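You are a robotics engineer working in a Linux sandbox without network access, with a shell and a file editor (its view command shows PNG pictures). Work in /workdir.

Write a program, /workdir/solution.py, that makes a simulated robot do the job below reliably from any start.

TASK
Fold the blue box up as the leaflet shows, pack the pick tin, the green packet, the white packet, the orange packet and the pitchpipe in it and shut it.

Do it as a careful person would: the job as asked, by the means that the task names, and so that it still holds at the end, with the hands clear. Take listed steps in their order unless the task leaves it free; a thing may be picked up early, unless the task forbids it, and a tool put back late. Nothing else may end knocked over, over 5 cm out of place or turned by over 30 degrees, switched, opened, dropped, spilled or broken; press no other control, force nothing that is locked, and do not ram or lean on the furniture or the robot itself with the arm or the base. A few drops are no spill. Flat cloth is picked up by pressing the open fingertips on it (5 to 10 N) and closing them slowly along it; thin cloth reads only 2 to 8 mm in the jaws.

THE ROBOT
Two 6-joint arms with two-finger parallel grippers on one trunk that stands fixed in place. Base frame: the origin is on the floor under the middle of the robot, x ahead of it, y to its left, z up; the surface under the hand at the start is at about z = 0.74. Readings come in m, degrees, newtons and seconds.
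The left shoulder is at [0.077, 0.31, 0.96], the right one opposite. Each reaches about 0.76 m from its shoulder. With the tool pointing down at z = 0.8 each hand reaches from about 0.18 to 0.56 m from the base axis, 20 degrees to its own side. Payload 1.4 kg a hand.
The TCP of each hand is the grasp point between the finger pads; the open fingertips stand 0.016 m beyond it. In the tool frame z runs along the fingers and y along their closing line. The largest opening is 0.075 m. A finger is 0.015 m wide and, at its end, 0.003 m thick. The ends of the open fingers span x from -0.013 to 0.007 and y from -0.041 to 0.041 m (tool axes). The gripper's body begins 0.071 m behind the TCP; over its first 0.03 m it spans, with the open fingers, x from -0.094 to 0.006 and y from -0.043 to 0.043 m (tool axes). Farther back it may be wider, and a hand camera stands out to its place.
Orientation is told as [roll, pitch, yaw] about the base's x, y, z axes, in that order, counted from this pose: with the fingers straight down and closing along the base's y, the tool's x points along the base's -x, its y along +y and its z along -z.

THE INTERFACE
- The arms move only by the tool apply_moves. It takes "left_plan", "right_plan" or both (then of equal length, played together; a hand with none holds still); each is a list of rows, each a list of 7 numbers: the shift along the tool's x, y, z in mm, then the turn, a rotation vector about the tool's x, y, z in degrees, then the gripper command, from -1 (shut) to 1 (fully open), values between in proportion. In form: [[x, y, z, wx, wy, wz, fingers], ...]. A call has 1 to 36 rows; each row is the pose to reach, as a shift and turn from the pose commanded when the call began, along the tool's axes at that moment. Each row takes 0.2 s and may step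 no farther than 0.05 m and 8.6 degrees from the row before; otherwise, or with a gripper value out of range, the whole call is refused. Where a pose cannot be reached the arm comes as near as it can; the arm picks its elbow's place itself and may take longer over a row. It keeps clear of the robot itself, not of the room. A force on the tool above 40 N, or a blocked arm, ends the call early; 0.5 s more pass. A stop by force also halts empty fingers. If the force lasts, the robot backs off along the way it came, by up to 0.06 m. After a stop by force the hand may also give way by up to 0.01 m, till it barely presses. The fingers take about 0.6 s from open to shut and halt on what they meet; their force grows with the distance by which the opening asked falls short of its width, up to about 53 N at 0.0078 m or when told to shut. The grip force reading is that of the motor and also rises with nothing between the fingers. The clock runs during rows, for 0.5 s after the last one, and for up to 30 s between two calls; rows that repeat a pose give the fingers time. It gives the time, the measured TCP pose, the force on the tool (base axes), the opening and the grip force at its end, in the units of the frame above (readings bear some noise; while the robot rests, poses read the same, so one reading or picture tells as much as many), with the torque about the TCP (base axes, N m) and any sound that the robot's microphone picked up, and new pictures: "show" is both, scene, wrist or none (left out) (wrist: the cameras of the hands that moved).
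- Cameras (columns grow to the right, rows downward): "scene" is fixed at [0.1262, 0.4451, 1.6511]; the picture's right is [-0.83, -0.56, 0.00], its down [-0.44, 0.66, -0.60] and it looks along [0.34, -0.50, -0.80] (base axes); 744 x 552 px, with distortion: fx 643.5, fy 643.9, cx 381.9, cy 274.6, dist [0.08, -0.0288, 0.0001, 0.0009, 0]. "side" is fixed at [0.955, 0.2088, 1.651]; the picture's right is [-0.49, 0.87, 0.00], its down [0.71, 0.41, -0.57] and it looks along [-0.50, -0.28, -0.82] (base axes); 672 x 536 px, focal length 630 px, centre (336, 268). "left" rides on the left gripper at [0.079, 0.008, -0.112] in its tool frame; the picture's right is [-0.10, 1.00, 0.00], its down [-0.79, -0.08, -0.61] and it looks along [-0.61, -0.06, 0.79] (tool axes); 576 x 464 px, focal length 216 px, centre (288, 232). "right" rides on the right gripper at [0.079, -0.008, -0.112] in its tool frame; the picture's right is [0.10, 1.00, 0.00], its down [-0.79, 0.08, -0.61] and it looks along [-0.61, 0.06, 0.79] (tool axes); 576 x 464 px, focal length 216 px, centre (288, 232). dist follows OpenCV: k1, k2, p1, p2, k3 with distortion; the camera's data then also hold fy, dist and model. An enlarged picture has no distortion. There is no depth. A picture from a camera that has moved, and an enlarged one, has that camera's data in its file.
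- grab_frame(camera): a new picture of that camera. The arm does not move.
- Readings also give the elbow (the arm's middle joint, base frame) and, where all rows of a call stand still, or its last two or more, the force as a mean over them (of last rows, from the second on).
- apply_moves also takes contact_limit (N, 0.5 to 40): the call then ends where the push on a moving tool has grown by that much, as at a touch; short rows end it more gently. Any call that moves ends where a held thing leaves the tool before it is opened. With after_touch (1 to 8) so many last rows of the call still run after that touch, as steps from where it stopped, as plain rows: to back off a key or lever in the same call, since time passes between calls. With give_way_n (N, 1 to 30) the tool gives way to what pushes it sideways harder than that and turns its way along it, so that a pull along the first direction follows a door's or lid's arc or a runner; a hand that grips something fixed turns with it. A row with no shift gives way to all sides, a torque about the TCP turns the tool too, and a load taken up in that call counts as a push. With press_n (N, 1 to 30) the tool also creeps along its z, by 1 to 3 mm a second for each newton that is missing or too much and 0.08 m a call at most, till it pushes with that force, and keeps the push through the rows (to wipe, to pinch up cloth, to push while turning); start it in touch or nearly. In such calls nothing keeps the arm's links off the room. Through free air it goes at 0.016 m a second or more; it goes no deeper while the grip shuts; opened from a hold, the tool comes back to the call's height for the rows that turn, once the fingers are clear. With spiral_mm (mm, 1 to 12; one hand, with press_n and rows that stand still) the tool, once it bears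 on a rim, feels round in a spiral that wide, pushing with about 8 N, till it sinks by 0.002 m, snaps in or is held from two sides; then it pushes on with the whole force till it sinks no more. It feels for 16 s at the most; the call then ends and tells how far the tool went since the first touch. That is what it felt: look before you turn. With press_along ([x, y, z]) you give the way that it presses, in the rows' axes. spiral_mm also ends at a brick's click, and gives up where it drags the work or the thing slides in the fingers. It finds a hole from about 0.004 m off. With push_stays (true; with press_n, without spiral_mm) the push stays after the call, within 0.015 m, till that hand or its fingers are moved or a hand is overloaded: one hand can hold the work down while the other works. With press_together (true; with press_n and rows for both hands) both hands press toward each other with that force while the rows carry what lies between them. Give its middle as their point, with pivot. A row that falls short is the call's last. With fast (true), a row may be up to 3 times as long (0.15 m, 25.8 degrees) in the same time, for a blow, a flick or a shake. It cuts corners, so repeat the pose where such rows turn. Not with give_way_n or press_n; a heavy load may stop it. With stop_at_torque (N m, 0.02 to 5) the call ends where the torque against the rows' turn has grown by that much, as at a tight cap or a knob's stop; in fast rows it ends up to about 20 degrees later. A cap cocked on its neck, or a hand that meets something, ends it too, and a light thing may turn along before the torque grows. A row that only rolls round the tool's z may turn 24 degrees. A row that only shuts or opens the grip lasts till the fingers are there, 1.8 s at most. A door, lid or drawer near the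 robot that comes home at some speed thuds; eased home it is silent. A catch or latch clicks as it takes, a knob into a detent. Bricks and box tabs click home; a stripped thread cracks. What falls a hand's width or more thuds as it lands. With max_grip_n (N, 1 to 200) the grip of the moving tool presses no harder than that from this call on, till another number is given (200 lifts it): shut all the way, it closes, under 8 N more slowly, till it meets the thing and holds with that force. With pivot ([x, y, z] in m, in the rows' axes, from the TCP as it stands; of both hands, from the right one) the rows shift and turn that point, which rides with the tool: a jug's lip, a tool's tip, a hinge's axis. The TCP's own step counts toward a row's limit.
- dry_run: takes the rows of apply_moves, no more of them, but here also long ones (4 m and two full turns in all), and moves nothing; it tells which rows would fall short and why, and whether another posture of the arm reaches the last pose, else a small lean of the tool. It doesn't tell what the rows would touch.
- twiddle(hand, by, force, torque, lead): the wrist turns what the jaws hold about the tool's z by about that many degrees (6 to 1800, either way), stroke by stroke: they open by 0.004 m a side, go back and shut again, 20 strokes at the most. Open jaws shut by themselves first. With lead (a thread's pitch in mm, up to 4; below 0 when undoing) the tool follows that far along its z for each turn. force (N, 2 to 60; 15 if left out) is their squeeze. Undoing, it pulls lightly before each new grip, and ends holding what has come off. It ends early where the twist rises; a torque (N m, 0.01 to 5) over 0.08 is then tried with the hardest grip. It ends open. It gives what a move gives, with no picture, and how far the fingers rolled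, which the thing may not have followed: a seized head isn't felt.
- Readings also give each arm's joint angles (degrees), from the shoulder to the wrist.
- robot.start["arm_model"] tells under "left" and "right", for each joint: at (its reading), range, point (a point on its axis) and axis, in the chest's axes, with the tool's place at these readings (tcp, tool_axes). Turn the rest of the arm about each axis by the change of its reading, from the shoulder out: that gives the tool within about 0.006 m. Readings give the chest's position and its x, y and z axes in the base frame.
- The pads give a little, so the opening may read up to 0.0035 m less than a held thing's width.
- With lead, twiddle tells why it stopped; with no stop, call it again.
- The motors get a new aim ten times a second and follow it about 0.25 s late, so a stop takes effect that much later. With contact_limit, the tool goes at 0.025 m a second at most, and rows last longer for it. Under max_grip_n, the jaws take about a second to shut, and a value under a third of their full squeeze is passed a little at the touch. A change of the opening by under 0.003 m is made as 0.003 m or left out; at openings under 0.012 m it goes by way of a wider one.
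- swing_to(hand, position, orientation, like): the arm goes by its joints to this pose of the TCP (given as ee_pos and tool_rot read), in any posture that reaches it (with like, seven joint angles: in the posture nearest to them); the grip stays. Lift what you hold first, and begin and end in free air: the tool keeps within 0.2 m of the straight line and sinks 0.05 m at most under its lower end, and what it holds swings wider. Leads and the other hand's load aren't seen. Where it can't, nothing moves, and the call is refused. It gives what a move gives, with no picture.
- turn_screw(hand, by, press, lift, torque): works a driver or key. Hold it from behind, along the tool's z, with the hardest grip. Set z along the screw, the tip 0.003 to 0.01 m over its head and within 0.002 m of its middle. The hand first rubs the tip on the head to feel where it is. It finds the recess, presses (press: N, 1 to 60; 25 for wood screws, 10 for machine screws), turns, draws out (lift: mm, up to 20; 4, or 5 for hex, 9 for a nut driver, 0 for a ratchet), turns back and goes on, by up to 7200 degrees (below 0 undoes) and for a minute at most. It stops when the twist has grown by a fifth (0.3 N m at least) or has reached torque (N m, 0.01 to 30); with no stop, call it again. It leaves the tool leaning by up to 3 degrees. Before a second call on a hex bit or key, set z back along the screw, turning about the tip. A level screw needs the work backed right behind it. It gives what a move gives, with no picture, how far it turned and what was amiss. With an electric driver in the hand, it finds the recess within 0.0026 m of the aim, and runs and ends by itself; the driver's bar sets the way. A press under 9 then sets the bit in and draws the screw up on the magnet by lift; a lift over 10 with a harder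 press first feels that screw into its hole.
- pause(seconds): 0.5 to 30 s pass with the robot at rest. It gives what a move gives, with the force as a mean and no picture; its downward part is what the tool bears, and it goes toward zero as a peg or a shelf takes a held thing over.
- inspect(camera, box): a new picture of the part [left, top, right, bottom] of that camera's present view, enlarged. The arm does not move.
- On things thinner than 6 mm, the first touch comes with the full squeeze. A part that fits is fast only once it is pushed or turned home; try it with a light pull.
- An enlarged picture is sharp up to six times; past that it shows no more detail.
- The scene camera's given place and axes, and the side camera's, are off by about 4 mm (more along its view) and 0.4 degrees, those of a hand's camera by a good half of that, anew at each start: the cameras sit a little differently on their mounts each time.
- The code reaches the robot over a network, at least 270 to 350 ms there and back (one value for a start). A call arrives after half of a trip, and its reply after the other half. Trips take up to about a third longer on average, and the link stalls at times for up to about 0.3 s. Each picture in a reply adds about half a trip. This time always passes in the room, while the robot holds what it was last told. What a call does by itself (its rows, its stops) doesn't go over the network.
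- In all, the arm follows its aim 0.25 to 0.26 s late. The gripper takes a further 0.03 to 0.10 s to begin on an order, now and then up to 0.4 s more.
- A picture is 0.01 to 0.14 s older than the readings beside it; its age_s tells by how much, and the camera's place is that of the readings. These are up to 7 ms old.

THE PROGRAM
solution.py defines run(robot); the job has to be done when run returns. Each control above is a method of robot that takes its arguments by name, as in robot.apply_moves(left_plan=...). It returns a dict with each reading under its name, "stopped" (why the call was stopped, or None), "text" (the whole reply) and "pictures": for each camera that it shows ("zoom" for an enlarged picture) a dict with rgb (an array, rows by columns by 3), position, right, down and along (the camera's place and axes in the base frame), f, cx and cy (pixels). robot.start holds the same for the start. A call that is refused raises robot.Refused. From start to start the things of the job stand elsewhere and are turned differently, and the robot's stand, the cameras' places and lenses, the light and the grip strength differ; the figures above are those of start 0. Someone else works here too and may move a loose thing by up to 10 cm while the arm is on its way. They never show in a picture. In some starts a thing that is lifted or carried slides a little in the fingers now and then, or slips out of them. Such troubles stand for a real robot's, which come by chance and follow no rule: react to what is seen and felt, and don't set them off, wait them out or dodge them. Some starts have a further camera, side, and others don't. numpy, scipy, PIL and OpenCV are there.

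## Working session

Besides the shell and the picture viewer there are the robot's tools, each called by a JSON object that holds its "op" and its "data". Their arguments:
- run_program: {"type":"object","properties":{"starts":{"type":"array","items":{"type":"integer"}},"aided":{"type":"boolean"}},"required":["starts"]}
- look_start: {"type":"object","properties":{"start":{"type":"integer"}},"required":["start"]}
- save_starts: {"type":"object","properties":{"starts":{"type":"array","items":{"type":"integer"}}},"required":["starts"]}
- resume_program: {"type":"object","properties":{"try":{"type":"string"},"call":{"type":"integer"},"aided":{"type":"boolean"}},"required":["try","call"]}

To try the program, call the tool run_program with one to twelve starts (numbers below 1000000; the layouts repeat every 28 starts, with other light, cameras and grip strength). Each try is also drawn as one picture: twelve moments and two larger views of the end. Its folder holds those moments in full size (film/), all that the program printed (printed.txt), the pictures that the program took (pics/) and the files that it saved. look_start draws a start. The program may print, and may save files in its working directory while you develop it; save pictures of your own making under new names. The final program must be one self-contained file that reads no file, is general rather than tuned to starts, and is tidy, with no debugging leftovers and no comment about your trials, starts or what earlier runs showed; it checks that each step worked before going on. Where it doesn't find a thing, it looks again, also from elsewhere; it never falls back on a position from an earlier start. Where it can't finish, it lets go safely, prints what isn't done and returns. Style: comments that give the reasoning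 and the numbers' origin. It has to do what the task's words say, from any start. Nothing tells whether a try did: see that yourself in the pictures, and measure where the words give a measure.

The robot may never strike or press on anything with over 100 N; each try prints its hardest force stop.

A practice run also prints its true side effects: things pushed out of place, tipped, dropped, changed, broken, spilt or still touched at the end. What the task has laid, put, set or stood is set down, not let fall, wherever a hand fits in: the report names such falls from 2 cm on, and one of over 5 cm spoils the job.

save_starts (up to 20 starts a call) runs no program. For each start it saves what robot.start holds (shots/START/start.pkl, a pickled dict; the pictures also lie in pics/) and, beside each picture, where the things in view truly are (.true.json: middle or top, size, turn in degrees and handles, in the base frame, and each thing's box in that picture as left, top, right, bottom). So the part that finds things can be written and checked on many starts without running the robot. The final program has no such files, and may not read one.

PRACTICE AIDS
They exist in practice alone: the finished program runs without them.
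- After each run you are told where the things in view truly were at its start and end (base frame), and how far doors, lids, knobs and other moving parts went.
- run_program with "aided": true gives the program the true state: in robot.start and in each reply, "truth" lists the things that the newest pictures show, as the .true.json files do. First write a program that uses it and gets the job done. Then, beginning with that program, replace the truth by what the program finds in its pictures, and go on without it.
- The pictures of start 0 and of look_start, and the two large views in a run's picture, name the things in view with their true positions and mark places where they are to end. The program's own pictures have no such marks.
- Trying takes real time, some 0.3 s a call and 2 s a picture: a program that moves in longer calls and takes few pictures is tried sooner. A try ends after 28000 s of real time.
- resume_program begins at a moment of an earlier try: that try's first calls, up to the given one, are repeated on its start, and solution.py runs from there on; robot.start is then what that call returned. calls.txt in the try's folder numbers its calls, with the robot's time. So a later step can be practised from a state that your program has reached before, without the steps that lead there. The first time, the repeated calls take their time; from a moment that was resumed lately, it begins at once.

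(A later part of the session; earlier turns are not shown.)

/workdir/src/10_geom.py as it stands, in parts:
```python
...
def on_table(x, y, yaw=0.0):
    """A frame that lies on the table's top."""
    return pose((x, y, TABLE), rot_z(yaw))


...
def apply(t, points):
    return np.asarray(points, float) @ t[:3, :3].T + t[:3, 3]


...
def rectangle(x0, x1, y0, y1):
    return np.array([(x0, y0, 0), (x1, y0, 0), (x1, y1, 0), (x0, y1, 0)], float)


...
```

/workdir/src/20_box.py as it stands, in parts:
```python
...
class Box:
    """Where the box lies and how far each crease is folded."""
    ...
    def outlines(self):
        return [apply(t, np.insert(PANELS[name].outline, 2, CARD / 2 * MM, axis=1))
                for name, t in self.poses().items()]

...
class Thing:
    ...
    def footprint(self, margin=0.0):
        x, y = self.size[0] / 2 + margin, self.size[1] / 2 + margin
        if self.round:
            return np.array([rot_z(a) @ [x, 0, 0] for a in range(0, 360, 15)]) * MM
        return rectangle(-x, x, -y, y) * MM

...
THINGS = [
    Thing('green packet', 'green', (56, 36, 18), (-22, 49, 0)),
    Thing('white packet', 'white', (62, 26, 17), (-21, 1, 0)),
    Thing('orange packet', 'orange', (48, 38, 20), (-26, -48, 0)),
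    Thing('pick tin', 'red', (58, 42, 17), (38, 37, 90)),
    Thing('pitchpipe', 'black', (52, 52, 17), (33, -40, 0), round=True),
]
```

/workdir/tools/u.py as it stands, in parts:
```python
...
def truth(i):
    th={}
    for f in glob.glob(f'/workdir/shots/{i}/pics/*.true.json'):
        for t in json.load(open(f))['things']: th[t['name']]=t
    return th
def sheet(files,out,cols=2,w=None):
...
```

```bash
cd /workdir && cat src/40_hands.py; cat exp/lib.py exp/dev.py
```

```text
# --------------------------------------------------------------------------- the hands

TIP = pose([0, 0, 14.5 * MM])  # the fingers' ends, seen from the TCP
OPEN = 75.0
# N m per radian, from how far each joint gave way while a hand pressed on the table.
STIFFNESS = np.array([260, 350, 200, 48, 15, 11.0])
SIGN = {'left': 1, 'right': -1}
OTHER = {'left': 'right', 'right': 'left'}


class Trouble(Exception):
    """A step did not work."""


@dataclasses.dataclass(frozen=True)
class Tip:
    """Where the fingers' ends are to be, in a frame that lies on the table (mm, degrees, N)."""
    place: tuple
    lean: tuple = (0, 0)  # how far the wrist leans toward the frame's x and y
    yaw: float = 0.0  # at 0 the fingers close along y, and the camera stands out toward -x
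    width: float = 0.0
    finger: int = 0  # place is that of the pad on the tool's +y or -y side; 0: midway between them
    push: tuple = (0, 0, 0)  # on the work
    carry: np.ndarray = None  # how the frame itself is to be moved, with the hand on it

    def but(self, **changes):
        return dataclasses.replace(self, **changes)

    def shifted(self, *by):
        return self.but(place=np.add(self.place, by), push=(0, 0, 0))

    def pose(self, frame):
        nod, tilt, _ = rot_z(-self.yaw) @ [*self.lean, 0]
        axes = rot_z(self.yaw) @ rot((1, 0, 0), -tilt) @ rot((0, 1, 0), nod) @ TOOL_DOWN
        middle = self.place - axes[:, 1] * self.finger * self.width / 2
        return (frame if self.carry is None else frame @ self.carry) @ pose(middle * MM, axes)


class Hands:
    """Moves the hands to true poses: it allows for the joints' offsets and for their softness."""

    def __init__(self, robot):
        self.robot, self.reply = robot, robot.start
        self.chain = {h: Chain(robot.start, h) for h in HANDS}
        self.offset = {h: np.zeros(6) for h in HANDS}
        self.aim = {h: read_pose(robot.start, h) for h in HANDS}
        self.opening = {h: self.width(h) for h in HANDS}

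    def width(self, hand):
        return self.reply[hand + '_grip_width'] / MM

    def joints(self, hand):
        """The joint angles as read, made exact from the finer reading of the pose."""
        coarse = np.array(self.reply[hand + '_joint angles'])[Chain.USED]
        return self.chain[hand].solve(read_pose(self.reply, hand), coarse, margin=-2)[0]

    def tip(self, hand):
        return self.chain[hand].forward(self.joints(hand) + self.offset[hand])[0] @ TIP

    def posture(self, hand, tip, frame):
        """The joint readings that give this tip, or None where the arm doesn't reach it."""
        chain = self.chain[hand]
        goal = tip.pose(frame) @ inverse(TIP)
        q, ok = chain.solve(goal, chain.guess(goal), margin=-5)
        if ok and any(tip.push):
            _, points, axes = chain.forward(q)
            arms = np.cross(axes, apply(goal @ TIP, [0, tip.finger * tip.width / 2 * MM, 0]) - points)
            q = q + np.degrees(arms @ (frame[:3, :3] @ tip.push) / STIFFNESS)
        q = q - self.offset[hand]
        return q if ok and np.all((q > chain.low + 0.5) & (q < chain.high - 0.5)) else None

    def command(self, hand, tip, frame):
        q = self.posture(hand, tip, frame)
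        if q is None:
            raise Trouble(f'the {hand} hand does not reach {np.round(tip.pose(frame)[:3, 3], 3)}')
        return self.chain[hand].forward(q)[0]

    def go(self, frame, ways, step=30.0, turn=8.0, dwell=0.0, **options):
        """Lead the hands in step through their lists of tips, by at most `step` mm a row."""
        rows = {h: [] for h in ways}
        last = {h: (self.aim[h], self.opening[h]) for h in ways}
        for k in range(max(map(len, ways.values()))):
            tips = {h: way[min(k, len(way) - 1)] for h, way in ways.items()}
            goal = {h: (self.command(h, tip, frame), tip.width) for h, tip in tips.items()}
            count = 1
            for h in ways:
                shift, angle = gap(last[h][0] @ TIP, goal[h][0] @ TIP)
                # The jaws close by some 25 mm in a row's time; 15 leaves them a reserve.
                count = max(count, shift / MM / step, angle / turn,
                            abs(max(goal[h][1], 0) - max(last[h][1], 0)) / min(step, 15))
            for share in np.arange(1, math.ceil(count) + 1) / math.ceil(count):
                for h in ways:
                    (a, wide_a), (b, wide_b) = last[h], goal[h]
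                    rows[h].append((blend(a, b, share), wide_a + share * (wide_b - wide_a)))
            last = goal
        self.play({h: r + [r[-1]] * round(dwell / 0.2) for h, r in rows.items()}, **options)

    def grip(self, hand, width, force=200, dwell=0.4):
        self.play({hand: [(self.aim[hand], width)] * (1 + round(dwell / 0.2))}, max_grip_n=force)

    def play(self, rows, **options):
        for first in range(0, len(next(iter(rows.values()))), 36):
            plans = {}
            for h in rows:
                steps = [(inverse(self.aim[h]) @ t, w) for t, w in rows[h][first:first + 36]]
                plans[h + '_plan'] = [[*(t[:3, 3] / MM).tolist(), *vec_rot(t[:3, :3]).tolist(),
                                       float(np.clip(2 * w / OPEN - 1, -1, 1))] for t, w in steps]
                self.aim[h], self.opening[h] = rows[h][first:first + 36][-1]
            self.reply = self.robot.apply_moves(**plans, **options)
            if self.reply['stopped'] or 'out of reach' in self.reply['text']:
                self.aim = {h: read_pose(self.reply, h) for h in HANDS}
                if 'left the tool' not in (self.reply['stopped'] or ''):
                    raise Trouble(self.reply['stopped'] or 'an arm fell short')
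                print('   (left the tool)')
                return
def on_panel(name,angles,a,b,off):
    return apply(panel_poses(angles)[name],np.array([a,b,-off])*MM)/MM
def hold(d,h,p=(0,50),lean=26,f=22,yaw=0,la=-5):
    s=SIGN[h]; t=Tip((p[0],s*p[1],3),(la,s*lean),-s*yaw)
    d.go(**{h:[t.shifted(0,0,20)]})
    d.go('hold',step=8,**{h:[t,t.but(push=(0,0,-f))]})
    return t
def plift(d,h,edge,out,yaw,grip=15,p0=13,p1=22,extra=(0,0),top=(15,30),name=None,high=70):
    """edge: point on the panel's free edge; out: outward direction"""
    H=d.hands; out=np.array(out,float); finger=-int(np.sign((rot_z(yaw)[:2,1]@out)))
    def L(roll,z,f=0,w=72,cmd=None):
        p=np.array(edge)+out*(5-72+(72-w)/2)
        return Tip((*p,z),tuple(-roll*out+extra),yaw,w,finger,(0,0,-f))
    d.go(**{h:[L(0,high),L(-5,12)]})
    d.go('down',step=8,**{h:[L(-5,4),L(-5,4,p0)]})
    H.grip(h,0,grip); d.rep('shut'); w=H.width(h)
    ang=0
    if w>36:
        for ang in top:
            t=L(ang,3,p1,w); H.play({h:[(blend(H.aim[h],H.command(h,t,d.box),k/3),0) for k in(1,2,3)]+[(H.command(h,t,d.box),0)]*(10 if ang==top[-1] else 0)}); d.rep(ang)
            if H.width(h)<36: break
    H.opening[h]=w
    d.go(**{h:L(ang,10,0,w).but(width=72)},dwell=0.4)
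    d.go('lifted',**{h:L(ang/2,high)})
def pinch_side(d,h,a=5,nod=-8,s=None):
    s=s or SIGN[h]; H=d.hands
    t=Tip((a,s*86.5,3),(nod,0),0,30)
    d.go(**{h:[t.shifted(0,s*2,65),t.shifted(0,0,10)]})
    t=t.but(place=(a,s*86.5,6),lean=(nod,0),width=0)
    d.go('pinch',step=8,**{h:[t.but(width=16),t.but(width=10,push=(0,0,-10)),t.but(push=(0,0,-14))]},dwell=0.4)
    return t
FINGERS=np.array([(x,s*np.interp(d,(0,22,30,40,60),(2.5,6,7,11,20)),-d) for d in range(0,61,2) for x in np.linspace(-6-.93*d,6,2+d//6) for s in(1,-1)])
def behind(name,angles,a,b,lean,force=0,names=None,yaw=0):
    """shut fingers that touch a panel's outer face, their end at (a,b) of the flat blank"""
    T=panel_poses(angles)[name]; t=Tip(apply(T,np.array([a,b,0])*MM)/MM,lean,yaw)
    P=apply(inverse(T)@t.pose(np.eye(4)),FINGERS*MM)
    m=np.any([inside(PANELS[n][3],P[:,:2]) for n in names or [name]],0)
    return t.but(place=t.place-T[:3,2]*P[m,2].max()/MM,push=force*T[:3,2])


# ---- dev only
np.set_printoptions(suppress=True,linewidth=200)
OFF0={'left':np.array([0.96,-0.59,1.37,-2.32,1.68,0.79]),'right':np.array([0.73,-0.56,1.09,-2.01,1.43,-0.5])}
import pickle,time,os
ABBR={'left side':'ls','right side':'rs','left front ear':'lfe','right front ear':'rfe','left back ear':'lbe','right back ear':'rbe','front wall':'front','wall top':'top','inner wall':'inner','back wall':'back','lid':'lid','left lid wing':'lw','right lid wing':'rw'}
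class Counted:
    """counts calls, as calls.txt does"""
    def __init__(s,robot,n=0): s.r=robot; s.n=n; s.start=dict(robot.start); s.Refused=robot.Refused
    def __getattr__(s,k):
        f=getattr(s.r,k)
        def g(**kw):
            r=f(**kw); s.n+=1; s.last=r
            for l in r['text'].split('\n'):
                if 'short' in l or 'sound' in l or 'heard' in l: print('   !',l[:200])
            return r
        return g
class Dev:
    def __init__(s,robot,n=0,start=0):
        st=pickle.load(open(f'/workdir/shots/{start}/start.pkl','rb')); s.st=st
        s.fake=type(robot).__name__=='Fake'; s.robot=Counted(robot,n); s.robot.start.setdefault('arm_model',st['arm_model'])
        s.hands=Hands(s.robot); s.hands.offset=OFF0; s.seen={}; s.setbox()
        if n and s.fake:
            for h in HANDS:
                t=Tip((0,SIGN[h]*110,110),(-10,SIGN[h]*10)); robot.q[h]=s.hands.posture(h,t,s.box); robot.T[h]=s.hands.aim[h]=s.hands.command(h,t,s.box)
        elif n:
            f=f'/workdir/exp/state/{n}.pkl'
            for k in range(n,n-4,-1):
                f=f'/workdir/exp/state/{k}.pkl'
                if os.path.exists(f): break
            if os.path.exists(f): s.hands.aim,s.hands.opening,s.seen,s.box=pickle.load(open(f,'rb'))
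            else: print('no state')
            for h in HANDS:
                if gap(s.hands.aim[h],read_pose(s.hands.reply,h))[0]>0.03: print('resync',h); s.hands.aim[h]=read_pose(s.hands.reply,h)
    def truth(s): return {t['name']:t for t in s.hands.reply.get('truth',[])}
    def setbox(s):
        bx=s.truth().get('blue box')
        if bx: s.box=pose([*bx['centre'][:2],0.74],rot_z(bx['yaw']+90))
    def rep(s,tag=''):
        if s.fake: return s.robot.r.report(tag)
        r=s.hands.reply; tr=s.truth(); bx=tr.get('blue box',{}); ch=''
        for k,t in tr.items():
            if 'now' in t:
                k=ABBR.get(k[9:],k[9:])
                if abs(t['now']-s.seen.get(k,0))>=1.5: ch+=f" {k}:{t['now']:.0f}"; s.seen[k]=t['now']
        o=''
        for h in HANDS:
            p=(inverse(s.box)@s.hands.tip(h))[:3,3]*1000
            if p[2]<120: o+=f" {h[0]}({p[0]:.0f},{p[1]:.0f},{p[2]:.0f})w{s.hands.width(h):.0f}F{tuple(int(round(x)) for x in s.box[:3,:3].T@r[h+'_ft_force'])}".replace(', ',',')
        c=apply(inverse(s.box),bx['centre'])*1000 if bx else [0,0,0]
        dy=wrap(bx.get('yaw',0)+90-math.degrees(math.atan2(s.box[1,0],s.box[0,0])))
        print(s.robot.n,tag,o,(f"box({c[0]:.0f},{c[1]:.0f},{c[2]:.0f}){dy:.0f}/{bx.get('tilt')}" if max(abs(c[0]),abs(c[1]),abs(dy),c[2]-2)>1.5 else ''),ch)
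        s.save()
    def go(s,tag=None,step=30,turn=8,dwell=0,**ways):
        ways={h:(w if isinstance(w,list) else [w]) for h,w in ways.items()}
        try: s.hands.go(s.box,ways,step,turn,dwell)
        except Trouble as e:
            print('TROUBLE',tag,e)
            if not s.fake: s.rep(tag); raise
        if tag is not None: s.rep(tag)
        elif not s.fake: s.save()
    def save(s): pickle.dump((s.hands.aim,s.hands.opening,s.seen,s.box),open(f'state{s.robot.n}.pkl','wb'))
    def z(s,cam,p,w):
        if s.fake: return
        pic=s.st['pictures'][cam]; d=apply(s.box,np.array(p)*MM)-pic['position']; z=d@pic['along']
        u=pic['cx']+pic['f']*(d@pic['right'])/z; v=pic['cy']+pic['f']*(d@pic['down'])/z; w=w*MM*pic['f']/z; H,W=pic['rgb'].shape[:2]
        s.robot.inspect(camera=cam,box=[max(0,int(u-w)),max(0,int(v-w*.75)),min(W,int(u+w)),min(H,int(v+w*.75))])
    def w(s,h,box=(60,20,516,360)):
        if not s.fake: s.robot.inspect(camera=h,box=list(box))
```

```bash
cd /workdir && for f in s1 s2 s4 s9 s11 s12 s13; do echo "#### $f"; cat exp/$f.py; done; echo; echo '### 036'; sed -n '/^def run/,$p' runs/036*/solution.py; echo '### 040'; sed -n '/^def run/,$p' runs/040*/solution.py; echo '### 042';  sed -n '/^def run/,$p' runs/042*/solution.py
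```

```text
#### s1
def side_way(s):
    W=[]
    for b,z,lean,n,th in ((130,5,25,0,20),(119,20,25,3,45),(101,28,22,4,70),(90,33,18,5,90),(75,35,14,6,115),(63,28,10,9,140)):
        t=math.radians(th); f=(0,-s*n*math.sin(t),min(0,n*math.cos(t)))
        W.append(Tip((0,s*b,z),(0,s*lean),push=f))
    return W
def run(robot):
    d=Dev(robot,40); H=d.hands
    d.rep('start')
    both=lambda f:{h:f(SIGN[h]) for h in HANDS}
    d.go('over',**both(lambda s:Tip((0,s*148,70),(0,s*25))))
    d.go('down',step=20,**both(lambda s:Tip((0,s*145,6),(0,s*25))))
    d.go('70',step=8,**both(lambda s:side_way(s)[:3]))
    d.go('140',step=8,dwell=3,**both(lambda s:side_way(s)[3:]))
    d.z('side',(0,0,20),200)
    d.go('off',step=15,**both(lambda s:[Tip((0,s*80,42),(0,s*12)),Tip((0,s*105,50),(0,s*15)),Tip((0,s*120,90),(0,s*15))]))
    d.z('side',(0,0,20),200)
#### s2
def ear_way(h,e):
    s=SIGN[h]; r=44 if e<0 else 41
    def t(psi,z,lean,f=0,r=r):
        a=math.radians(psi)
        return Tip((e*(68+r*math.cos(a)),s*(89-r*math.sin(a)),z),(-16 if e>0 else -np.clip(8+psi/3,5,26),s*lean),push=(-e*f*math.sin(a),-s*f*math.cos(a),0))
    first=t(-22,9,30,r=50)
    return [first.shifted(0,15*s,55),first,t(0,9,30),t(20,10,30,1.5),t(40,12,30,3),t(60,19,24,4),t(80,27,16,4),t(100,32,8,4),t(118,23,0,4),t(135,14,-2,5,38)],[t(115,12,0),t(90,11,8),t(65,11,12),t(45,12,15),t(45,70,15)]
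def hold(d,h,p=(0,50),lean=26,f=22):
    s=SIGN[h]; t=Tip((p[0],s*p[1],3),(-5,s*lean))
    d.go(**{h:[t.shifted(0,0,20)]})
    d.go('hold',step=8,**{h:[t,t.but(push=(0,0,-f))]})
    return t
def run(robot):
    d=Dev(robot,47); H=d.hands
    for h in HANDS:
        o=OTHER[h]; s=SIGN[h]
        d.go(**{o:[Tip((0,-s*60,80),(0,-s*25)),Tip((-20,-s*30,70),(0,-s*26))],h:Tip((0,s*120,85),(-10,s*20))})
        for e in(-1,1):
            W,back=ear_way(h,e)
            t=hold(d,o,(-35 if e<0 else 12,28)); d.setbox()
            d.go('in',**{h:W[:2]})
            for k in ((2,5),(5,7),(7,8),(8,9)):
                d.go(k,step=10,**{h:W[k[0]:k[1]]}); 
            d.go('squeeze',step=10,dwell=3,**{h:W[-1]})
            d.go('off',step=15,**{h:back})
            d.go(**{o:t.shifted(0,0,20)})
        d.go(**{o:t.shifted(0,0,70)})
        d.z('side',(0,0,20),170)
#### s4
def pinch_side(d,h,a=5):
    s=SIGN[h]; H=d.hands
    t=Tip((a,s*87.5,3),(-8,s*14),0,34)
    d.go(**{h:[t.shifted(0,s*15,65),t.shifted(0,s*2,10)]})
    t=t.but(place=(a,s*86.5,3),lean=(-8,0),width=0)
    d.go('pinch',step=8,**{h:[t.but(width=16),t.but(width=10,push=(0,0,-14)),t.but(push=(0,0,-14))]},dwell=0.4)
    return t
def run(robot):
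    d=Dev(robot,102); H=d.hands; d.rep('start'); H.grip('right',0,200); d.setbox()
    d.go(left=Tip((15,100,85),(-8,14),0,30))
    t=pinch_side(d,'left')
    def E(ang,r,lean=-14,over=7):
        a=math.radians(ang); return Tip((-125.3-r*math.cos(a)-2.5,-45,max(2.5,1.5+48.4*math.sin(a)-over)),(lean,0),90,0,-1)
    def F(front,curl,lean=-20,w=0,f=0,r=35,off=3,pull=0):
        top=max(curl*.25,curl-90)
        p=on_panel('inner',{'front':front,'top':top,'inner':curl-top},-125.3-r,-45,off); a=math.radians(front+curl)
        return Tip(p,(lean,-8),90,w,-1,(f*math.sin(a)-pull,0,min(0,f*math.cos(a))))
    d.go('entry',right=[E(10,58).shifted(0,0,50),E(10,58)])
    d.go('a',step=7,right=[E(10,41),E(20,41),E(35,41,-18),E(50,41,-20,9),E(65,41,-20,11)])
    d.go('b',step=10,right=[F(15,55,f=2),F(35,55,f=2),F(50,55,f=2)])
    d.go('c',step=10,right=[F(65,65,-18,f=3),F(74,80,-12,20,f=4)])
    for k,a in enumerate(((78,95,-8,45,6,35,2,3),(80,105,-5,55,8,35,2,4),(82,118,-5,55,8,35,2,4),(84,135,-3,50,7,35,2,2))):
        d.go(a,step=8,right=F(*a)); 
        if k>1: d.z('side',(-70,-20,20),130)
        if H.reply['right_ft_force'][2]>22: return
    d.go('f',step=10,right=[F(88,155,0,30,f=3,off=1)]); d.z('side',(-70,-20,20),130)
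    d.go('g',step=10,dwell=1,right=[Tip((-68,-45,14),(0,-8),90,0)]); d.z('side',(-70,-20,20),130)
    d.go('off',right=[Tip((-68,-45,14),(0,-8),90,40),Tip((-68,-55,90),(0,-8),90,40)]); d.z('side',(-70,-20,20),130)
#### s9
def fork(back,nod,w,b=-35,e=25,f=0,lid=0,off=3):
    p=on_panel('lid',{'back':back,'lid':lid},251.5-e,b,-off); a=math.radians(back+lid)
    return Tip(p,(nod,-8),90,w,1,(f*math.sin(a),0,-f*math.cos(a)))
def run(robot):
    d=Dev(robot,132); H=d.hands; d.rep('start'); d.setbox()
    t=Tip((22,-86.5,13),(-50,0),0,30)
    d.go(right=[t.shifted(0,0,70),t.shifted(0,0,4)],left=Tip((-20,150,130),(-10,10)))
    t=t.but(width=0)
    d.go('pinch',step=8,dwell=.4,right=[t.but(width=16),t.but(width=8),t])
    def R(tau,dx=0,h=1): return t.but(carry=pose((dx*MM,0,h*MM))@turn_about(np.array([.0715,0,.0015]),(0,1,0),tau))
    d.box=pose((0.35,-0.095,0.74),rot_z(-5))
    d.go('carry',step=20,right=R(8,0,3))
    d.go('90',step=15,turn=6,dwell=3,right=[R(20,-20),R(30,-35),R(45,-55),R(60,-80),R(75,-97),R(90,-113)])
    d.go('0',step=15,turn=6,right=[R(75,-92),R(60,-60,2),R(45,-30,3),R(20,0,3),R(0,0,2),R(0,0,0)])
    r=t.but(width=24)
    d.go('free',right=[r,r.but(lean=(-35,0)).shifted(0,0,20),r.but(lean=(-20,0)).shifted(0,0,70),Tip((80,-170,130),(-20,-10),40)]); d.setbox()
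    h=Tip((-25,20,3),(-14,0),-20,60)
    d.go(left=[h.shifted(0,0,90),h.shifted(0,0,20)])
    d.go('hold',step=8,left=[h,h.but(push=(0,0,-20))]); d.setbox()
    bk=d.seen.get('back',45) if not d.fake else 45; n0=-17
    D=63*math.sin(math.radians(bk+n0))
    def F(back,nod,f=0):
        pl=math.radians(back+nod); s=min(1,(D-25*math.sin(pl))/38.4)
        return fork(back,nod,max(25,38.4*math.sqrt(1-s*s)+25*math.cos(pl)-4),f=f)
    v=fork(bk,n0,72,e=29)
    d.go('fork',right=[v.shifted(-20,-90,45),v.shifted(-12,0,45),v]); d.z('side',(150,0,100),220)
    d.go('a',step=8,right=[F(bk,n0),F(bk-8,n0-3,1)]); d.z('side',(150,0,100),220)
    d.go('b',step=8,right=[F(bk-16,n0-6,2),F(22,n0-10,2)]); d.z('side',(150,0,100),220)
    d.go('c',step=8,right=[F(12,n0-14,3)])
    d.go('d',step=8,dwell=2,right=[fork(10,-28,8,e=8,f=2)]); d.z('side',(150,0,40),220)
    d.go('off',step=15,right=[fork(11,-28,50,e=15),fork(22,-25,50,e=15),fork(22,-25,50,e=15).shifted(-20,0,50),Tip((150,-130,130),(-15,-15),30)])
    d.go('end',left=[h.shifted(0,0,20),h.shifted(0,0,90),Tip((0,140,140),(-10,10))]); d.z('side',(100,0,40),220)
#### s11
def wing_way(h,d0=10):
    s=SIGN[h]; n=h+' wing'
    return [behind(n,{n:th},192,s*(120.3-d0*math.sin(math.radians(min(90,L+th)))),(-24,s*L),f) for th,L,f in ((30,30,2),(45,30,3),(65,28,4),(85,24,5),(110,18,6),(135,12,8),(150,10,9),(160,10,10))]
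def hook(bk,ld,fl,r,nod,f=1.5,b=-35,L=-18):
    return behind('flap',{'back':bk,'lid':ld,'flap':fl},251.5+r,b,(nod,L),f,yaw=90)
def run(robot):
    d=Dev(robot,170); H=d.hands; d.setbox(); d.rep('start')
    w='right'; s=SIGN[w]; o=OTHER[w]; W=wing_way(w)
    t=Tip((192,-s*12,3),(-28,-s*27)); u=W[0].shifted(0,s*12,0)
    d.go('up',**{o:t.shifted(0,-s*20,85),w:u.shifted(0,s*10,85)})
    d.go('held',step=15,**{o:[t.shifted(0,0,40),t.shifted(0,0,10),t,t.but(push=(0,0,-22))],w:u.shifted(0,s*5,10)})
    d.go('85',step=8,**{w:[u]+W[:4]}); d.go('160',step=8,dwell=3,**{w:W[4:]})
    d.go('off',step=15,**{w:[W[5].shifted(0,0,3),W[4].shifted(0,0,8),W[3].shifted(0,s*8,20),W[3].shifted(0,s*20,60)]})
    d.go('free',step=15,**{o:[t,t.shifted(0,0,30),t.shifted(0,0,85)]}); d.setbox()
    # close
    h=Tip((-68,55,50),(-33,40),-80)
    K=[hook(12,0,54,22,-24,0),hook(30,8,60,22,-24),hook(50,18,64,22,-24),hook(70,25,66,22,-24),hook(85,30,68,22,-26),hook(90,42,70,22,-30),hook(90,52,74,22,-32,2)]
    print([k.place.round() for k in K])
    d.go('over',left=[Tip((60,120,130),(-15,20),-40),h.shifted(0,0,30)],right=[Tip((200,-100,110),(-24,-12),45),K[0].shifted(5,0,50)])
    d.go('held',step=8,left=[h,h.but(push=(0,0,-12))],right=[K[0].shifted(12,0,20),K[0].shifted(8,0,0)]); d.z('side',(100,0,40),220)
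    d.go('k2',step=15,right=K[:3]); d.z('side',(100,0,80),220)
    d.go('k4',step=15,right=K[3:5]); d.z('side',(20,0,80),200)
    d.go('k6',step=12,right=K[5:7]); d.z('side',(0,0,60),170); d.w('left')
#### s12
def hook(bk,ld,fl,r,nod,f=0,b=-35,L=-18):
    return behind('flap',{'back':bk,'lid':ld,'flap':fl},251.5+r,b,(nod,L),f,yaw=90)
TRIM={h:np.zeros(3) for h in HANDS}
def tr(d,tag,n=1,step=6,**ways):
    H=d.hands
    for k in range(n):
        d.go(tag if k==n-1 else None,step=step,**{h:[t.but(place=t.place+TRIM[h]) for t in (w if k==0 else w[-1:])] for h,w in ways.items()})
        for h,w in ways.items():
            e=(inverse(d.box)@w[-1].pose(d.box))[:3,3]-(inverse(d.box)@H.tip(h))[:3,3]
            TRIM[h]=np.clip(TRIM[h]+e/MM*0.8,-12,12)
    print('   trim',{h:TRIM[h].round(1) for h in ways})
def run(robot):
    d=Dev(robot,176); H=d.hands; d.setbox(); d.rep('start'); r=16
    h=Tip((-68,55,51),(-33,40),-80)
    K=[hook(12,0,54,r,-24,0),hook(30,8,58,r,-24),hook(50,18,60,r,-24),hook(70,25,62,r,-24),hook(85,30,64,r,-26),hook(90,42,66,r,-30),hook(90,52,68,r,-32)]
    d.go('over',left=[Tip((60,120,130),(-15,20),-40),h.shifted(0,0,30)],right=[Tip((200,-100,110),(-24,-12),45),K[0].shifted(5,0,50)])
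    d.go('held',step=8,left=[h,h.but(push=(0,0,-10))],right=[K[0].shifted(12,0,20),K[0].shifted(8,0,0)]); d.setbox()
    d.go('k6',step=15,right=K)
    d.go('left off',step=15,left=[h,h.shifted(-8,8,15),h.shifted(-10,70,35)])
    d.go('k7',step=8,right=hook(90,59,70,r,-34)); d.w('right',(140,60,440,330))
    t=Tip((84,-45,24),(-6,30),0,60)
    d.go('round',left=[Tip((0,150,90),(-15,35),-40,30),Tip((105,110,80),(-6,30),0,60),t.shifted(20,30,50),t.shifted(12,0,0)]); d.setbox()
    for k,(ld,fl,nod) in enumerate(((61,76,-34),(63,86,-36),(65,96,-38),(67,106,-40),(71,106,-42),(75,104,-44))):
        tr(d,f's{k}',1,left=[t],right=[hook(90,ld,fl,r,nod)]); d.w('right',(140,60,440,330))
#### s13
def straddle(L,F,r,nod,f=0,b=-30,w=None):
    P=panel_poses({'back':90,'lid':L,'flap':F})
    p=apply(P['flap'],np.array([251.5+r,b,-1])*MM)/MM
    t=Tip(p,(nod,-18),90,0,1,f*P['flap'][:3,2]); u=-t.pose(np.eye(4))[:3,1]; n=P['lid'][:3,2]
    q=apply(P['lid'],np.array([200,b,-1])*MM)/MM
    return t.but(width=w or (q-p)@n/(u@n))
def run(robot):
    d=Dev(robot,181); H=d.hands; d.rep('start'); r=22
    d.setbox()
    t=Tip((87,0,0),(-9,30),0,55,1)
    d.go('round',left=[Tip((0,150,90),(-15,35),-40,30),Tip((105,110,80),(-6,30),0,50),t.shifted(15,30,60),t.shifted(10,0,20)]); d.setbox()
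    d.go('anchor',step=6,left=[t.shifted(1,0,8),t,t.but(push=(0,0,-15))])
    S=straddle(65,106,r,-33); w=S.width; print('w',w)
    d.go('open',step=6,right=straddle(58,70,18,-33,w=w,b=-35)); d.w('right',(140,60,440,330))
    for L,F,f in ((61,85,1),(64,98,2),(65,106,3),(65,106,5),(65,106,7),(65,106,9)):
        d.go(f's{F} {f}',step=6,right=straddle(L,F,r,-33,f,w=w))
        if d.seen.get("lid flap",0)>=103: break
    d.w('right',(140,60,440,330))
    for L in (70,75,79):
        S=straddle(L,106,r,-33-(L-65),f); d.go(f'l{L}',step=6,right=S)
    d.w('right',(140,60,440,330))
    def rear(L,nod,f=0): return Tip(on_panel('lid',{'back':90,'lid':L},251.5-22,-30,1),(nod,-18),90,w,-1,(0,0,-f))
    d.go('loff',step=15,left=[t.shifted(3,0,5),t.shifted(10,10,20),t.shifted(15,60,60),Tip((100,130,90),(-10,20),0,50)])
    d.go('turn',step=6,right=[rear(80,-25),rear(81,-8)]); d.w('right',(140,60,440,330))
    d.go('press',step=6,dwell=4,right=[rear(86,0),rear(90,0,8)]); d.w('right',(140,60,440,330))
    d.go('up',step=15,dwell=3,right=[rear(90,0).shifted(0,0,10),rear(90,0).shifted(0,-30,80)]); d.z('side',(0,0,50),150)
    d.robot.pause(seconds=20); d.go('end',right=rear(90,0).shifted(0,-120,100)); d.z('side',(0,0,50),150)

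### 036
def run(robot):
    d=Dev(robot,93); H=d.hands; d.rep('start')
    d.go(left=Tip((30,90,90),(0,26),-30),right=[Tip((60,-70,100),(-10,-10)),Tip((-100,-40,100),(0,0),60),Tip((-140,-45,80),(0,0),90)])
    plift(d,'right',(-173.7,-47),(-1,0),90)
    d.z('side',(-100,0,20),170)
    d.setbox()
    t=hold(d,"left",(15,35),yaw=35)
    def F(front,curl,lean=-20,w=0,f=0,r=33,off=3):
        p=on_panel('inner',{'front':front,'top':curl/2,'inner':curl/2},-125.3-r,-45,off); a=math.radians(front+curl)
        return Tip(p,(lean,0),90,w,-1,(f*math.sin(a),0,min(0,f*math.cos(a))))
    e=Tip((-185,-45,7),(-13,0),90,0,-1)
    d.go('entry',right=[e.shifted(0,0,50),e])
    d.go('a',step=8,right=[e.but(place=(-171,-45,8)),e.but(place=(-161,-45,32),lean=(-20,0))])
    d.go('b',step=10,right=[F(35,35,f=2),F(50,40,f=2)]); d.z('side',(-100,0,20),170)
    d.go('c',step=10,right=[F(70,50,f=3),F(88,65,-15,20,f=3)]); d.z('side',(-100,0,20),170)
    d.go(left=[t.shifted(0,0,15),t.shifted(0,20,80),t.shifted(20,70,90)])
    d.go('d',step=10,right=[F(92,90,-5,55,f=4)]); d.z('side',(-100,0,20),170)
    d.go('e',step=10,right=[F(92,120,0,52,f=5,off=2)]); d.z('side',(-100,0,20),170)
    d.go('f',step=10,right=[F(92,150,0,32,f=3,off=1)]); d.z('side',(-100,0,20),170)
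    d.go('g',step=10,dwell=1,right=[Tip((-68,-45,14),(0,0),90,0)]); d.z('side',(-100,0,20),170)
    d.go('off',right=[Tip((-68,-45,14),(0,0),90,40),Tip((-68,-45,90),(0,0),90,40)]); d.z('side',(-100,0,20),170)
### 040
def run(robot):
    d=Dev(robot,118); H=d.hands; d.rep('start'); d.setbox()
    def O(z,w,lean=0,a=-73.5): return Tip((a,-45,z),(lean,-8),90,w,1)
    d.go('a',step=6,right=[O(20,22),O(8,25)])
    for z,w in ((8,21),(9,17),(10,13),(11,9),(11,4)):
        d.go((z,w),step=6,dwell=0.4,right=O(z,w))
    d.z('side',(-70,-20,20),130)
    d.go('shut',dwell=1,right=Tip((-68.5,-45,10),(0,-8),90,0)); d.z('side',(-70,-20,20),130)
    d.go('off',right=[Tip((-68,-45,12),(0,-8),90,40),Tip((-68,-55,90),(0,-8),90,40)]); d.z('side',(-70,-20,20),130)
### 042
def run(robot):
    d=Dev(robot,132); H=d.hands; d.rep('start'); d.setbox()
    t=pinch_side(d,'left',-12,-24)
    p=Tip((-65.5,-45,52),(-5,-22),30)
    d.go(right=[p.shifted(0,-20,40),p.shifted(0,0,5)])
    d.go('top',step=8,dwell=3,right=p.but(place=(-65.5,-45,50),push=(0,0,-16)))
    d.go('top off',right=[p.shifted(0,0,10),p.shifted(0,-90,50),Tip((60,-170,70),(-20,-30))])
    up=t.but(carry=pose((0,0,.022))@turn_about(np.array([-.07,0,0]),(0,1,0),-4))
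    d.go('lift',step=15,left=up)
    d.box=pose((0.355,-0.075,0.74),rot_z(0))
    d.go('carry',left=up,right=Tip((100,-150,50),(-28,-40)))
    d.z('side',(80,0,20),220)
    u=Tip((110,-76,4),(-28,-42))
    d.go('under',step=15,right=[u.shifted(0,-35,4),u])
    d.go('down',step=8,left=[t,t.but(push=(0,0,-16))]); d.z('side',(80,0,20),220)
    W=[behind("back",{"back":be},a,b,(nod,-42),f) for be,a,b,nod,f in ((48,101,-76,-22,2),(60,101,-75,-14,3),(72,102,-73,-6,4),(82,103,-72,2,5),(91,103,-72,6,6))]
    print([w.place.round() for w in W])
    d.go('55',step=8,right=W[:2]); d.go('82',step=8,right=W[2:4]); d.go('91',step=8,right=W[4],dwell=0.6); d.z('side',(80,0,60),220)
    d.go('back',step=15,right=[w.but(push=(0,0,0)) for w in W[3:0:-1]]+[W[1].shifted(0,-45,0),W[1].shifted(0,-70,60)]); d.z('side',(80,0,60),220)
    def inner(be,f=0,off=1,a=122): return Tip(on_panel('back',{'back':be},a,-50,-3-off),(-32,-20),push=(f*math.sin(math.radians(be)),0,-f*math.cos(math.radians(be))))
    d.go('over',right=[inner(75).shifted(0,-70,50),inner(75).shifted(0,0,30),inner(65)])
    d.go('lay',step=10,dwell=2,right=[inner(45,1),inner(25,3),inner(10,4),inner(0,8)])
    d.go('laid',step=15,right=[inner(20),inner(50),inner(60).shifted(0,-60,60)]); d.z('side',(80,0,30),220)
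    robot.pause(seconds=5)
```

```bash
cd /workdir && cat tools/u.py tools/fake.py tools/cl.py b.sh last.sh; cat /tmp/t1.py; ls runs | tail -62 | tr '\n' ' '
```

```text
import json,glob,pickle,numpy as np,cv2
def loadpic(png):
    p=json.load(open(png[:-4]+'.json'))
    for k in('position','right','down','along'): p[k]=np.array(p[k])
    p['rgb']=cv2.imread(png)[:,:,::-1].copy()
    return p
def proj(p,X):
    d=np.asarray(X,float)-p['position']
    z=d@p['along']; x=d@p['right']/z; y=d@p['down']/z
    if p.get('dist') is not None:
        k1,k2,p1,p2,k3=p['dist']; r=x*x+y*y; s=1+r*(k1+r*(k2+r*k3))
        x,y=x*s+2*p1*x*y+p2*(r+2*x*x), y*s+p1*(r+2*y*y)+2*p2*x*y
    return np.stack([p['f']*x+p['cx'],p.get('fy',p['f'])*y+p['cy']],-1)
def mosaic(pics,X):
    out=np.zeros(X.shape[:2]+(3,),np.uint8)
    for p in pics:
        uv=proj(p,X).astype(np.float32)-0.5
        h,w=p['rgb'].shape[:2]
        m=(uv[...,0]>1)&(uv[...,0]<w-2)&(uv[...,1]>1)&(uv[...,1]<h-2)
        im=cv2.remap(p['rgb'],uv[...,0],uv[...,1],cv2.INTER_CUBIC)
        out[m]=im[m]
    return out
def truth(i):
    th={}
    for f in glob.glob(f'/workdir/shots/{i}/pics/*.true.json'):
        for t in json.load(open(f))['things']: th[t['name']]=t
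    return th
def sheet(files,out,cols=2,w=None):
    ims=[cv2.imread(f) if isinstance(f,str) else f for f in files]
    w=w or max(i.shape[1] for i in ims)
    ims=[cv2.resize(i,(w,int(i.shape[0]*w/i.shape[1])),interpolation=cv2.INTER_AREA) for i in ims]
    h=max(i.shape[0] for i in ims)
    ims=[np.pad(i,((0,h-i.shape[0]),(0,0),(0,0))) for i in ims]
    while len(ims)%cols: ims.append(ims[0]*0)
    cv2.imwrite(out,np.vstack([np.hstack(ims[k:k+cols]) for k in range(0,len(ims),cols)]))
"""kinematic stand-in for the robot: reach and clearance of the planned moves"""
import sys,pickle,numpy as np
sys.path.insert(0,'/workdir')
from scipy.spatial import cKDTree
import solution as S
from solution import *
def hand_points(w):
    P=[]
    for d,t in ((0,2.5),(8,3.7),(15,4.7),(22,6),(30,7),(40,11),(50,15),(60,20),(70,24),(85,24)):
        for x in np.linspace(max(-95,-6-.93*d),6,2+int(d/10)):
            for s in(1,-1):
                for y in(w/2,w/2+t): P.append((x,s*y,-d))
    for d in(85,100,115):
        for x in np.linspace(-95,6,7):
            for y in np.linspace(-45,45,7): P.append((x,y,-d))
    for d in range(115,200,15):
        for a in np.arange(0,6.28,.52): P.append((-45+30*np.cos(a),30*np.sin(a),-d))
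    for x in range(-10,80,15):
        for y in(-10,10): P.append((x,y,-145))
    for x in(62,82,102):
        for y in(-24,0,24):
            for d in(118,140,160): P.append((x,y,-d))
    return np.array(P)*MM
_n=len(hand_points(0)); NP=[_n-39-78-147,_n-39-78,_n-39,_n]
SPH=unit(np.array([(x,y,z) for x in(-1,0,1) for y in(-1,0,1) for z in(-1,0,1) if (x,y,z)!=(0,0,0)],float))
def body(ch,q,w):
    T,p,ax=ch.forward(q); P=[apply(T@TIP,hand_points(w))]
    for c in [p[4],p[3]]+[p[3]+(p[2]-p[3])*k for k in(.2,.4,.6,.8,1)]: P.append(c+SPH*0.036)
    return np.vstack(P)
def boxdist(P,lo,hi):
    return np.linalg.norm(np.maximum(np.maximum(np.array(lo)-P,P-np.array(hi)),0),axis=1).min()*1000
class Fake:
    fake=1
    class Refused(Exception): pass
    def __init__(s,start=0,box=None,off=(0,0)):
        s.st=pickle.load(open(f'/workdir/shots/{start}/start.pkl','rb')); s.ch={h:Chain(s.st,h) for h in HANDS}
        s.T={h:read_pose(s.st,h) for h in HANDS}; s.q={h:np.array(s.st[h+'_joint angles'])[Chain.USED] for h in HANDS}; s.w={h:75 for h in HANDS}
        s.box=box or (0.43,-0.06,5); s.off=off; s.t=0; s.reset(); s.start=s.reply(); s.verbose=True; s.log=[]
    def reset(s): s.m={k:999 for k in('hands','beam','brush','wall','joint','low')}
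    def reply(s):
        r=dict(s.st); r.update(stopped=None,text='',clock=s.t,truth=[{'name':'blue box','centre':[*s.box[:2],0.741],'yaw':s.box[2]-90}])
        for h in HANDS:
            r[h+'_ee_pos']=s.T[h][:3,3]; r[h+'_tool_rot']=Rotation.from_matrix(s.T[h][:3,:3]@TOOL_DOWN).as_euler('xyz',degrees=True)
            q=np.zeros(7); q[Chain.USED]=s.q[h]; r[h+'_joint angles']=q; r[h+'_grip_width']=max(s.w[h],0)*MM
        return r
    def check(s):
        B={h:body(s.ch[h],s.q[h]+OFF0[h],s.w[h]) for h in HANDS}; A=np.vstack(list(B.values())); ox,oy=s.off
        new=dict(hands=cKDTree(B['left']).query(B['right'])[0].min()*1000,
          beam=min(min(boxdist(B[h][:NP[1]],(-.1,-.5,0),(.158,.5,.85)),boxdist(apply(s.T[h],[[.079,0,-.112]]),(-.1,-.5,0),(.155,.5,.85))-31) for h in HANDS),
          brush=min(boxdist(A,(.385+ox,.243+oy,.85),(.425+ox,.53+oy,.93)),boxdist(A,(.3+ox,.29+oy,0),(1,1,.85))),
          wall=(A[:,1].min()+.45-oy)*1000, low=(min(b[NP[0]:,2].min() for b in B.values())-.74)*1000,
          joint=min(min((s.q[h]-s.ch[h].low).min(),(s.ch[h].high-s.q[h]).min()) for h in HANDS))
        if new['hands']<s.m['hands']:
            dd,ii=cKDTree(B['left']).query(B['right']); j=dd.argmin(); part=lambda i:'finger' if i<NP[0] else 'body' if i<NP[1] else 'neck' if i<NP[2] else 'cam' if i<NP[3] else 'J5' if i<NP[3]+26 else 'arm'
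            s.where=f"[l {part(ii[j])} r {part(j)} at {(apply(inverse(pose([*s.box[:2],.74],rot_z(s.box[2]))),B['right'][j])*1000).round().astype(int)}]"
        for k,v in new.items(): s.m[k]=min(s.m[k],v)
    def apply_moves(s,**kw):
        T0=dict(s.T); n=len(kw.get('left_plan') or kw['right_plan'])
        for k in range(n):
            ch=False
            for h in HANDS:
                if h+'_plan' in kw:
                    r=kw[h+'_plan'][k]; T=T0[h]@pose(np.array(r[:3])*MM,rot_vec(r[3:6])); g=gap(T,s.T[h])
                    assert g[0]<0.05 and g[1]<8.6,g
                    s.T[h]=T; s.w[h]=(r[6]+1)*37.5; s.q[h],ok=s.ch[h].solve(T,s.q[h],0)
                    if not ok: s.m['joint']=-1
                    ch|=g[0]>1e-5 or g[1]>1e-3
            if ch: s.check()
        s.t+=n*.2+.9
        return s.reply()
    def pause(s,seconds): s.t+=seconds; return s.reply()
    def report(s,tag):
        lim=dict(hands=35,beam=10,brush=25,wall=25,joint=5,low=12)
        bad=' '.join(f'{k}:{v:.0f}' for k,v in s.m.items() if v<lim[k])
        if s.verbose and bad: print(f'  {s.t:.0f}s',tag,bad,s.where if 'hands' in bad else '')
        s.log.append((tag,dict(s.m))); s.reset()
if __name__=='__main__':
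    import os; os.chdir('/tmp')
    for box,off in eval(sys.argv[1]):
        print(box,off); f=Fake(0,box,off); S.run(f); print('  time',round(f.t))
"""clearance between a Tip's hand and the box's panels, in the box frame"""
import sys; sys.path.insert(0,'/workdir/tools')
from fake import *
TRAY={'front':90,'top':80,'inner':98,**{f'{s} {p}':90 for s in HANDS for p in('side','front ear','back ear')},'left wing':96,'right wing':96}
def cloud(angles,names=None):
    P=[]
    for n,t in panel_poses(angles).items():
        if names and n not in names: continue
        o=PANELS[n][3]; g=np.stack(np.meshgrid(*[np.arange(o[:,k].min(),o[:,k].max(),.004) for k in(0,1)]),-1).reshape(-1,2); g=g[inside(o,g)]
        P.append(apply(t,np.vstack([np.c_[g,np.full(len(g),.0015)],RIMS[n][0]])))
    return np.vstack(P)
def clear(tip,angles,names=None,skip=0):
    P=hand_points(tip.width); P=P[P[:,2]<=-skip*MM]
    return round(cKDTree(cloud({**TRAY,**angles},names)).query(apply(tip.pose(np.eye(4)),P))[0].min()*1000)
#!/bin/bash
cd /workdir; cat "$@" > solution.py; python3 -m py_compile solution.py
#!/bin/bash
cd /workdir; d=$(ls -d runs/*|tail -1); echo $d; date +%T
for f in $d/state*.pkl; do [ -f $f ] && cp $f exp/state/$(basename $f|sed s/state//); done
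[ -n "$1" ] && cut -c1-200 $d/printed.txt | tail -$1
python3 - $d <<'P'
import sys; sys.path.insert(0,'/workdir/tools')
from u import *
f=sorted(glob.glob(sys.argv[1]+'/pics/*zoom.png'))[1:][-9:]
if f: sheet(f,'/workdir/v/a.jpg',2 if len(f) in(2,4) else min(len(f),3),520); print(len(f),'pics')
P
import sys,time; sys.path.insert(0,'/workdir/tools')
from u import *
exec(''.join(open(f'/workdir/src/{f}.py').read() for f in('10_geom','20_box','30_vision')))
np.set_printoptions(precision=1,suppress=True,linewidth=200)
for cams in (('scene',),('scene','side')):
  print(cams)
  for i in range(28):
    st=pickle.load(open(f'/workdir/shots/{i}/start.pkl','rb')); t=truth(i); t0=time.time()
    V=[View(st['pictures'][c],c) for c in cams]
    F,sc=find_table(V); br=t.get('hand brush'); t1=time.time()
    b,s2=find_box(V,Box(on_table(.45,-.05),{}),.3,180); e=apply(inverse(b.frame),t['blue box']['centre'])*1000; t2=time.time()
    out=''
    for th in THINGS:
        f=find_thing(V,th,(.48,-.1),.42,lambda P:(lambda q:(q[...,0]>0)&(q[...,0]<.56)&(q[...,1]>0)&(q[...,1]<.71))(apply(inverse(F),P)))
        if th.name not in t: out+=' ?'; continue
        out+=' --' if f is None else f" {np.linalg.norm(f[:2,3]-t[th.name]['centre'][:2])*1000:.0f}/{0 if th.round else wrap(heading(f)-t[th.name]['yaw'],180):.0f}"
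    print(i,(F[:2,3]*1000).round(),round(heading(F),1),f'{sc:.2f}',br and (apply(inverse(F),br['centre'])[:2]*1000).round(),'| box',e[:2].round(),round(wrap(heading(b.frame)-t['blue box']['yaw']-90)),f'{s2:.2f}',out,f'| {t1-t0:.1f} {t2-t1:.1f} {time.time()-t2:.1f}')
003_start0 004_start22 005_start0 006_start0 006_start5 007_start0 008_start0 009_start0 010_start0 011_start0 012_start0 013_start0 014_start0 015_start0 016_start0 017_start0 018_start0 019_start0 020_start0 021_start0 022_start0 023_start0 024_start0 025_start0 026_start0 027_start0 028_start0 029_start0 030_start0 031_start0 032_start0 033_start0 034_start0 035_start0 036_start0 037_start0 038_start0 039_start0 040_start0 041_start0 042_start0 043_start0 044_start0 045_start0 046_start0 047_start0 048_start0 049_start0 050_start0 051_start0 052_start0 053_start0 054_start0 055_start0 056_start0 057_start0 058_start0 059_start0 
```

View /workdir/start0/pics/000_scene.png

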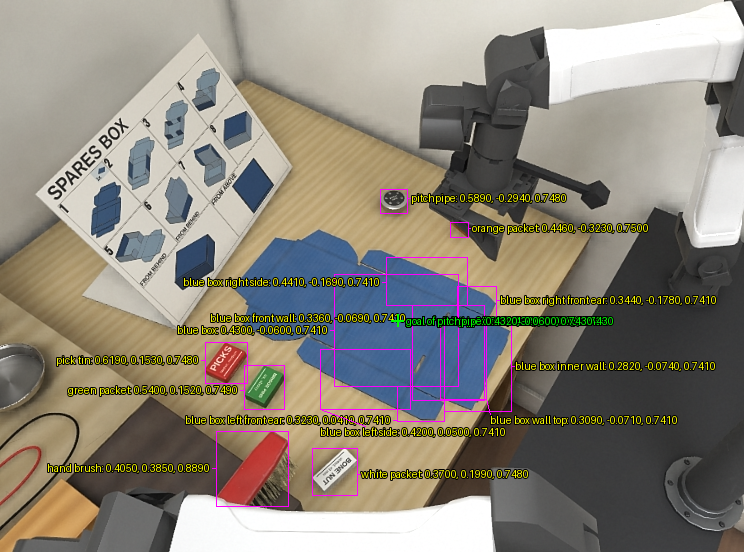

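```bash
cd /workdir && cat > /tmp/lay.py <<'E'
import sys; sys.path.insert(0,'/workdir/tools')
from u import *
exec(''.join(open(f'/workdir/src/{f}.py').read() for f in('10_geom','20_box')))
OX={2:.05,3:.05,23:.05,26:.05,1:-.05,9:-.05,14:-.05,17:-.05,27:-.05}
OY={**{i:-.05 for i in(1,2,9,11,14,15,25,26)},**{i:-.1 for i in (7,8,13,27)}}
COL={'green':(0,160,0),'white':(200,200,200),'orange':(0,140,255),'red':(0,0,220),'black':(0,0,0)}
ims=[]
for i in range(28):
    t=truth(i); im=np.full((260,300,3),255,np.uint8)
    px=lambda P:np.round(np.c_[(0.36-np.array(P)[:,1])*300,(0.92-np.array(P)[:,0])*300+5]).astype(np.int32)
    ox,oy=OX.get(i,0),OY.get(i,0)
    F=on_table(.24+ox,-.435+oy) if i!=20 else on_table(.55,-.14,44.5)
    cv2.polylines(im,[px(apply(F,rectangle(0,.7,0,.7)))],True,(100,150,200))
    b=t['blue box']; B=Box(on_table(*b['centre'][:2],b['yaw']+90),{})
    for o in B.outlines(): cv2.fillPoly(im,[px(o)],(230,170,120))
    for o in Box(on_table(.43,-.08+oy),{}).outlines(): cv2.polylines(im,[px(o)],True,(120,60,0))
    for th in THINGS:
        if th.name in t:
            c=t[th.name]; cv2.fillPoly(im,[px(apply(on_table(*c['centre'][:2],c['yaw']),th.footprint()))],COL[th.colour])
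        else: print(i,'missing',th.name)
    if 'hand brush' in t: cv2.circle(im,tuple(px([t['hand brush']['centre']])[0]),6,(255,0,255),1)
    cv2.putText(im,str(i),(3,15),0,.5,(0,0,0),1); cv2.rectangle(im,(0,0),(299,259),(0,0,0))
    ims.append(im)
sheet(ims,'/workdir/v/lay.png',6)
print(sorted({k for i in range(28) for k in truth(i)}))
print(truth(0)['pick tin'],truth(0)['pitchpipe'],truth(0)['orange packet'],truth(0)['white packet'],truth(0)['green packet'])
print(truth(20)['blue box'],truth(20).get('hand brush'))
E
python3 /tmp/lay.py
```

```text
['blue box', 'blue box back wall', 'blue box front wall', 'blue box inner wall', 'blue box inside', 'blue box left back ear', 'blue box left front ear', 'blue box left lid wing', 'blue box left side', 'blue box lid', 'blue box lid flap', 'blue box right back ear', 'blue box right front ear', 'blue box right lid wing', 'blue box right side', 'blue box wall top', 'green packet', 'hand brush', 'maple blank', 'orange packet', 'pick tin', 'pitchpipe', 'sanding block', 'sponge', 'white packet']
{'name': 'pick tin', 'centre': [0.619, 0.153, 0.748], 'size': [0.058, 0.042, 0.017], 'yaw': -83.0, 'tilt': 0, 'foot_top_z': [0.74, 0.757]} {'name': 'pitchpipe', 'centre': [0.589, -0.294, 0.748], 'size': [0.052, 0.052, 0.017], 'yaw': -115.0, 'tilt': 0, 'foot_top_z': [0.74, 0.757], 'box': [0, 281, 16, 297]} {'name': 'orange packet', 'centre': [0.446, -0.323, 0.75], 'size': [0.048, 0.038, 0.02], 'yaw': 163.0, 'tilt': 0, 'foot_top_z': [0.74, 0.76]} {'name': 'white packet', 'centre': [0.37, 0.199, 0.748], 'size': [0.062, 0.026, 0.017], 'yaw': 78.0, 'tilt': 0, 'foot_top_z': [0.74, 0.757], 'box': [130, 186, 172, 206]} {'name': 'green packet', 'centre': [0.54, 0.152, 0.749], 'size': [0.056, 0.036, 0.018], 'yaw': 97.0, 'tilt': 0, 'foot_top_z': [0.74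, 0.758], 'box': [150, 253, 177, 262]}
{'name': 'blue box', 'centre': [0.556, 0.228, 0.741], 'size': [0.173, 0.143, 0.003], 'yaw': 77.0, 'tilt': 0, 'foot_top_z': [0.74, 0.743], 'box': [161, 210, 259, 275]} {'name': 'hand brush', 'centre': [0.085, 0.558, 0.889], 'size': [0.284, 0.036, 0.078], 'yaw': -43.0, 'tilt': 0, 'foot_top_z': [0.85, 0.928], 'handles': [[0.023, 0.616, 0.913]]}
```

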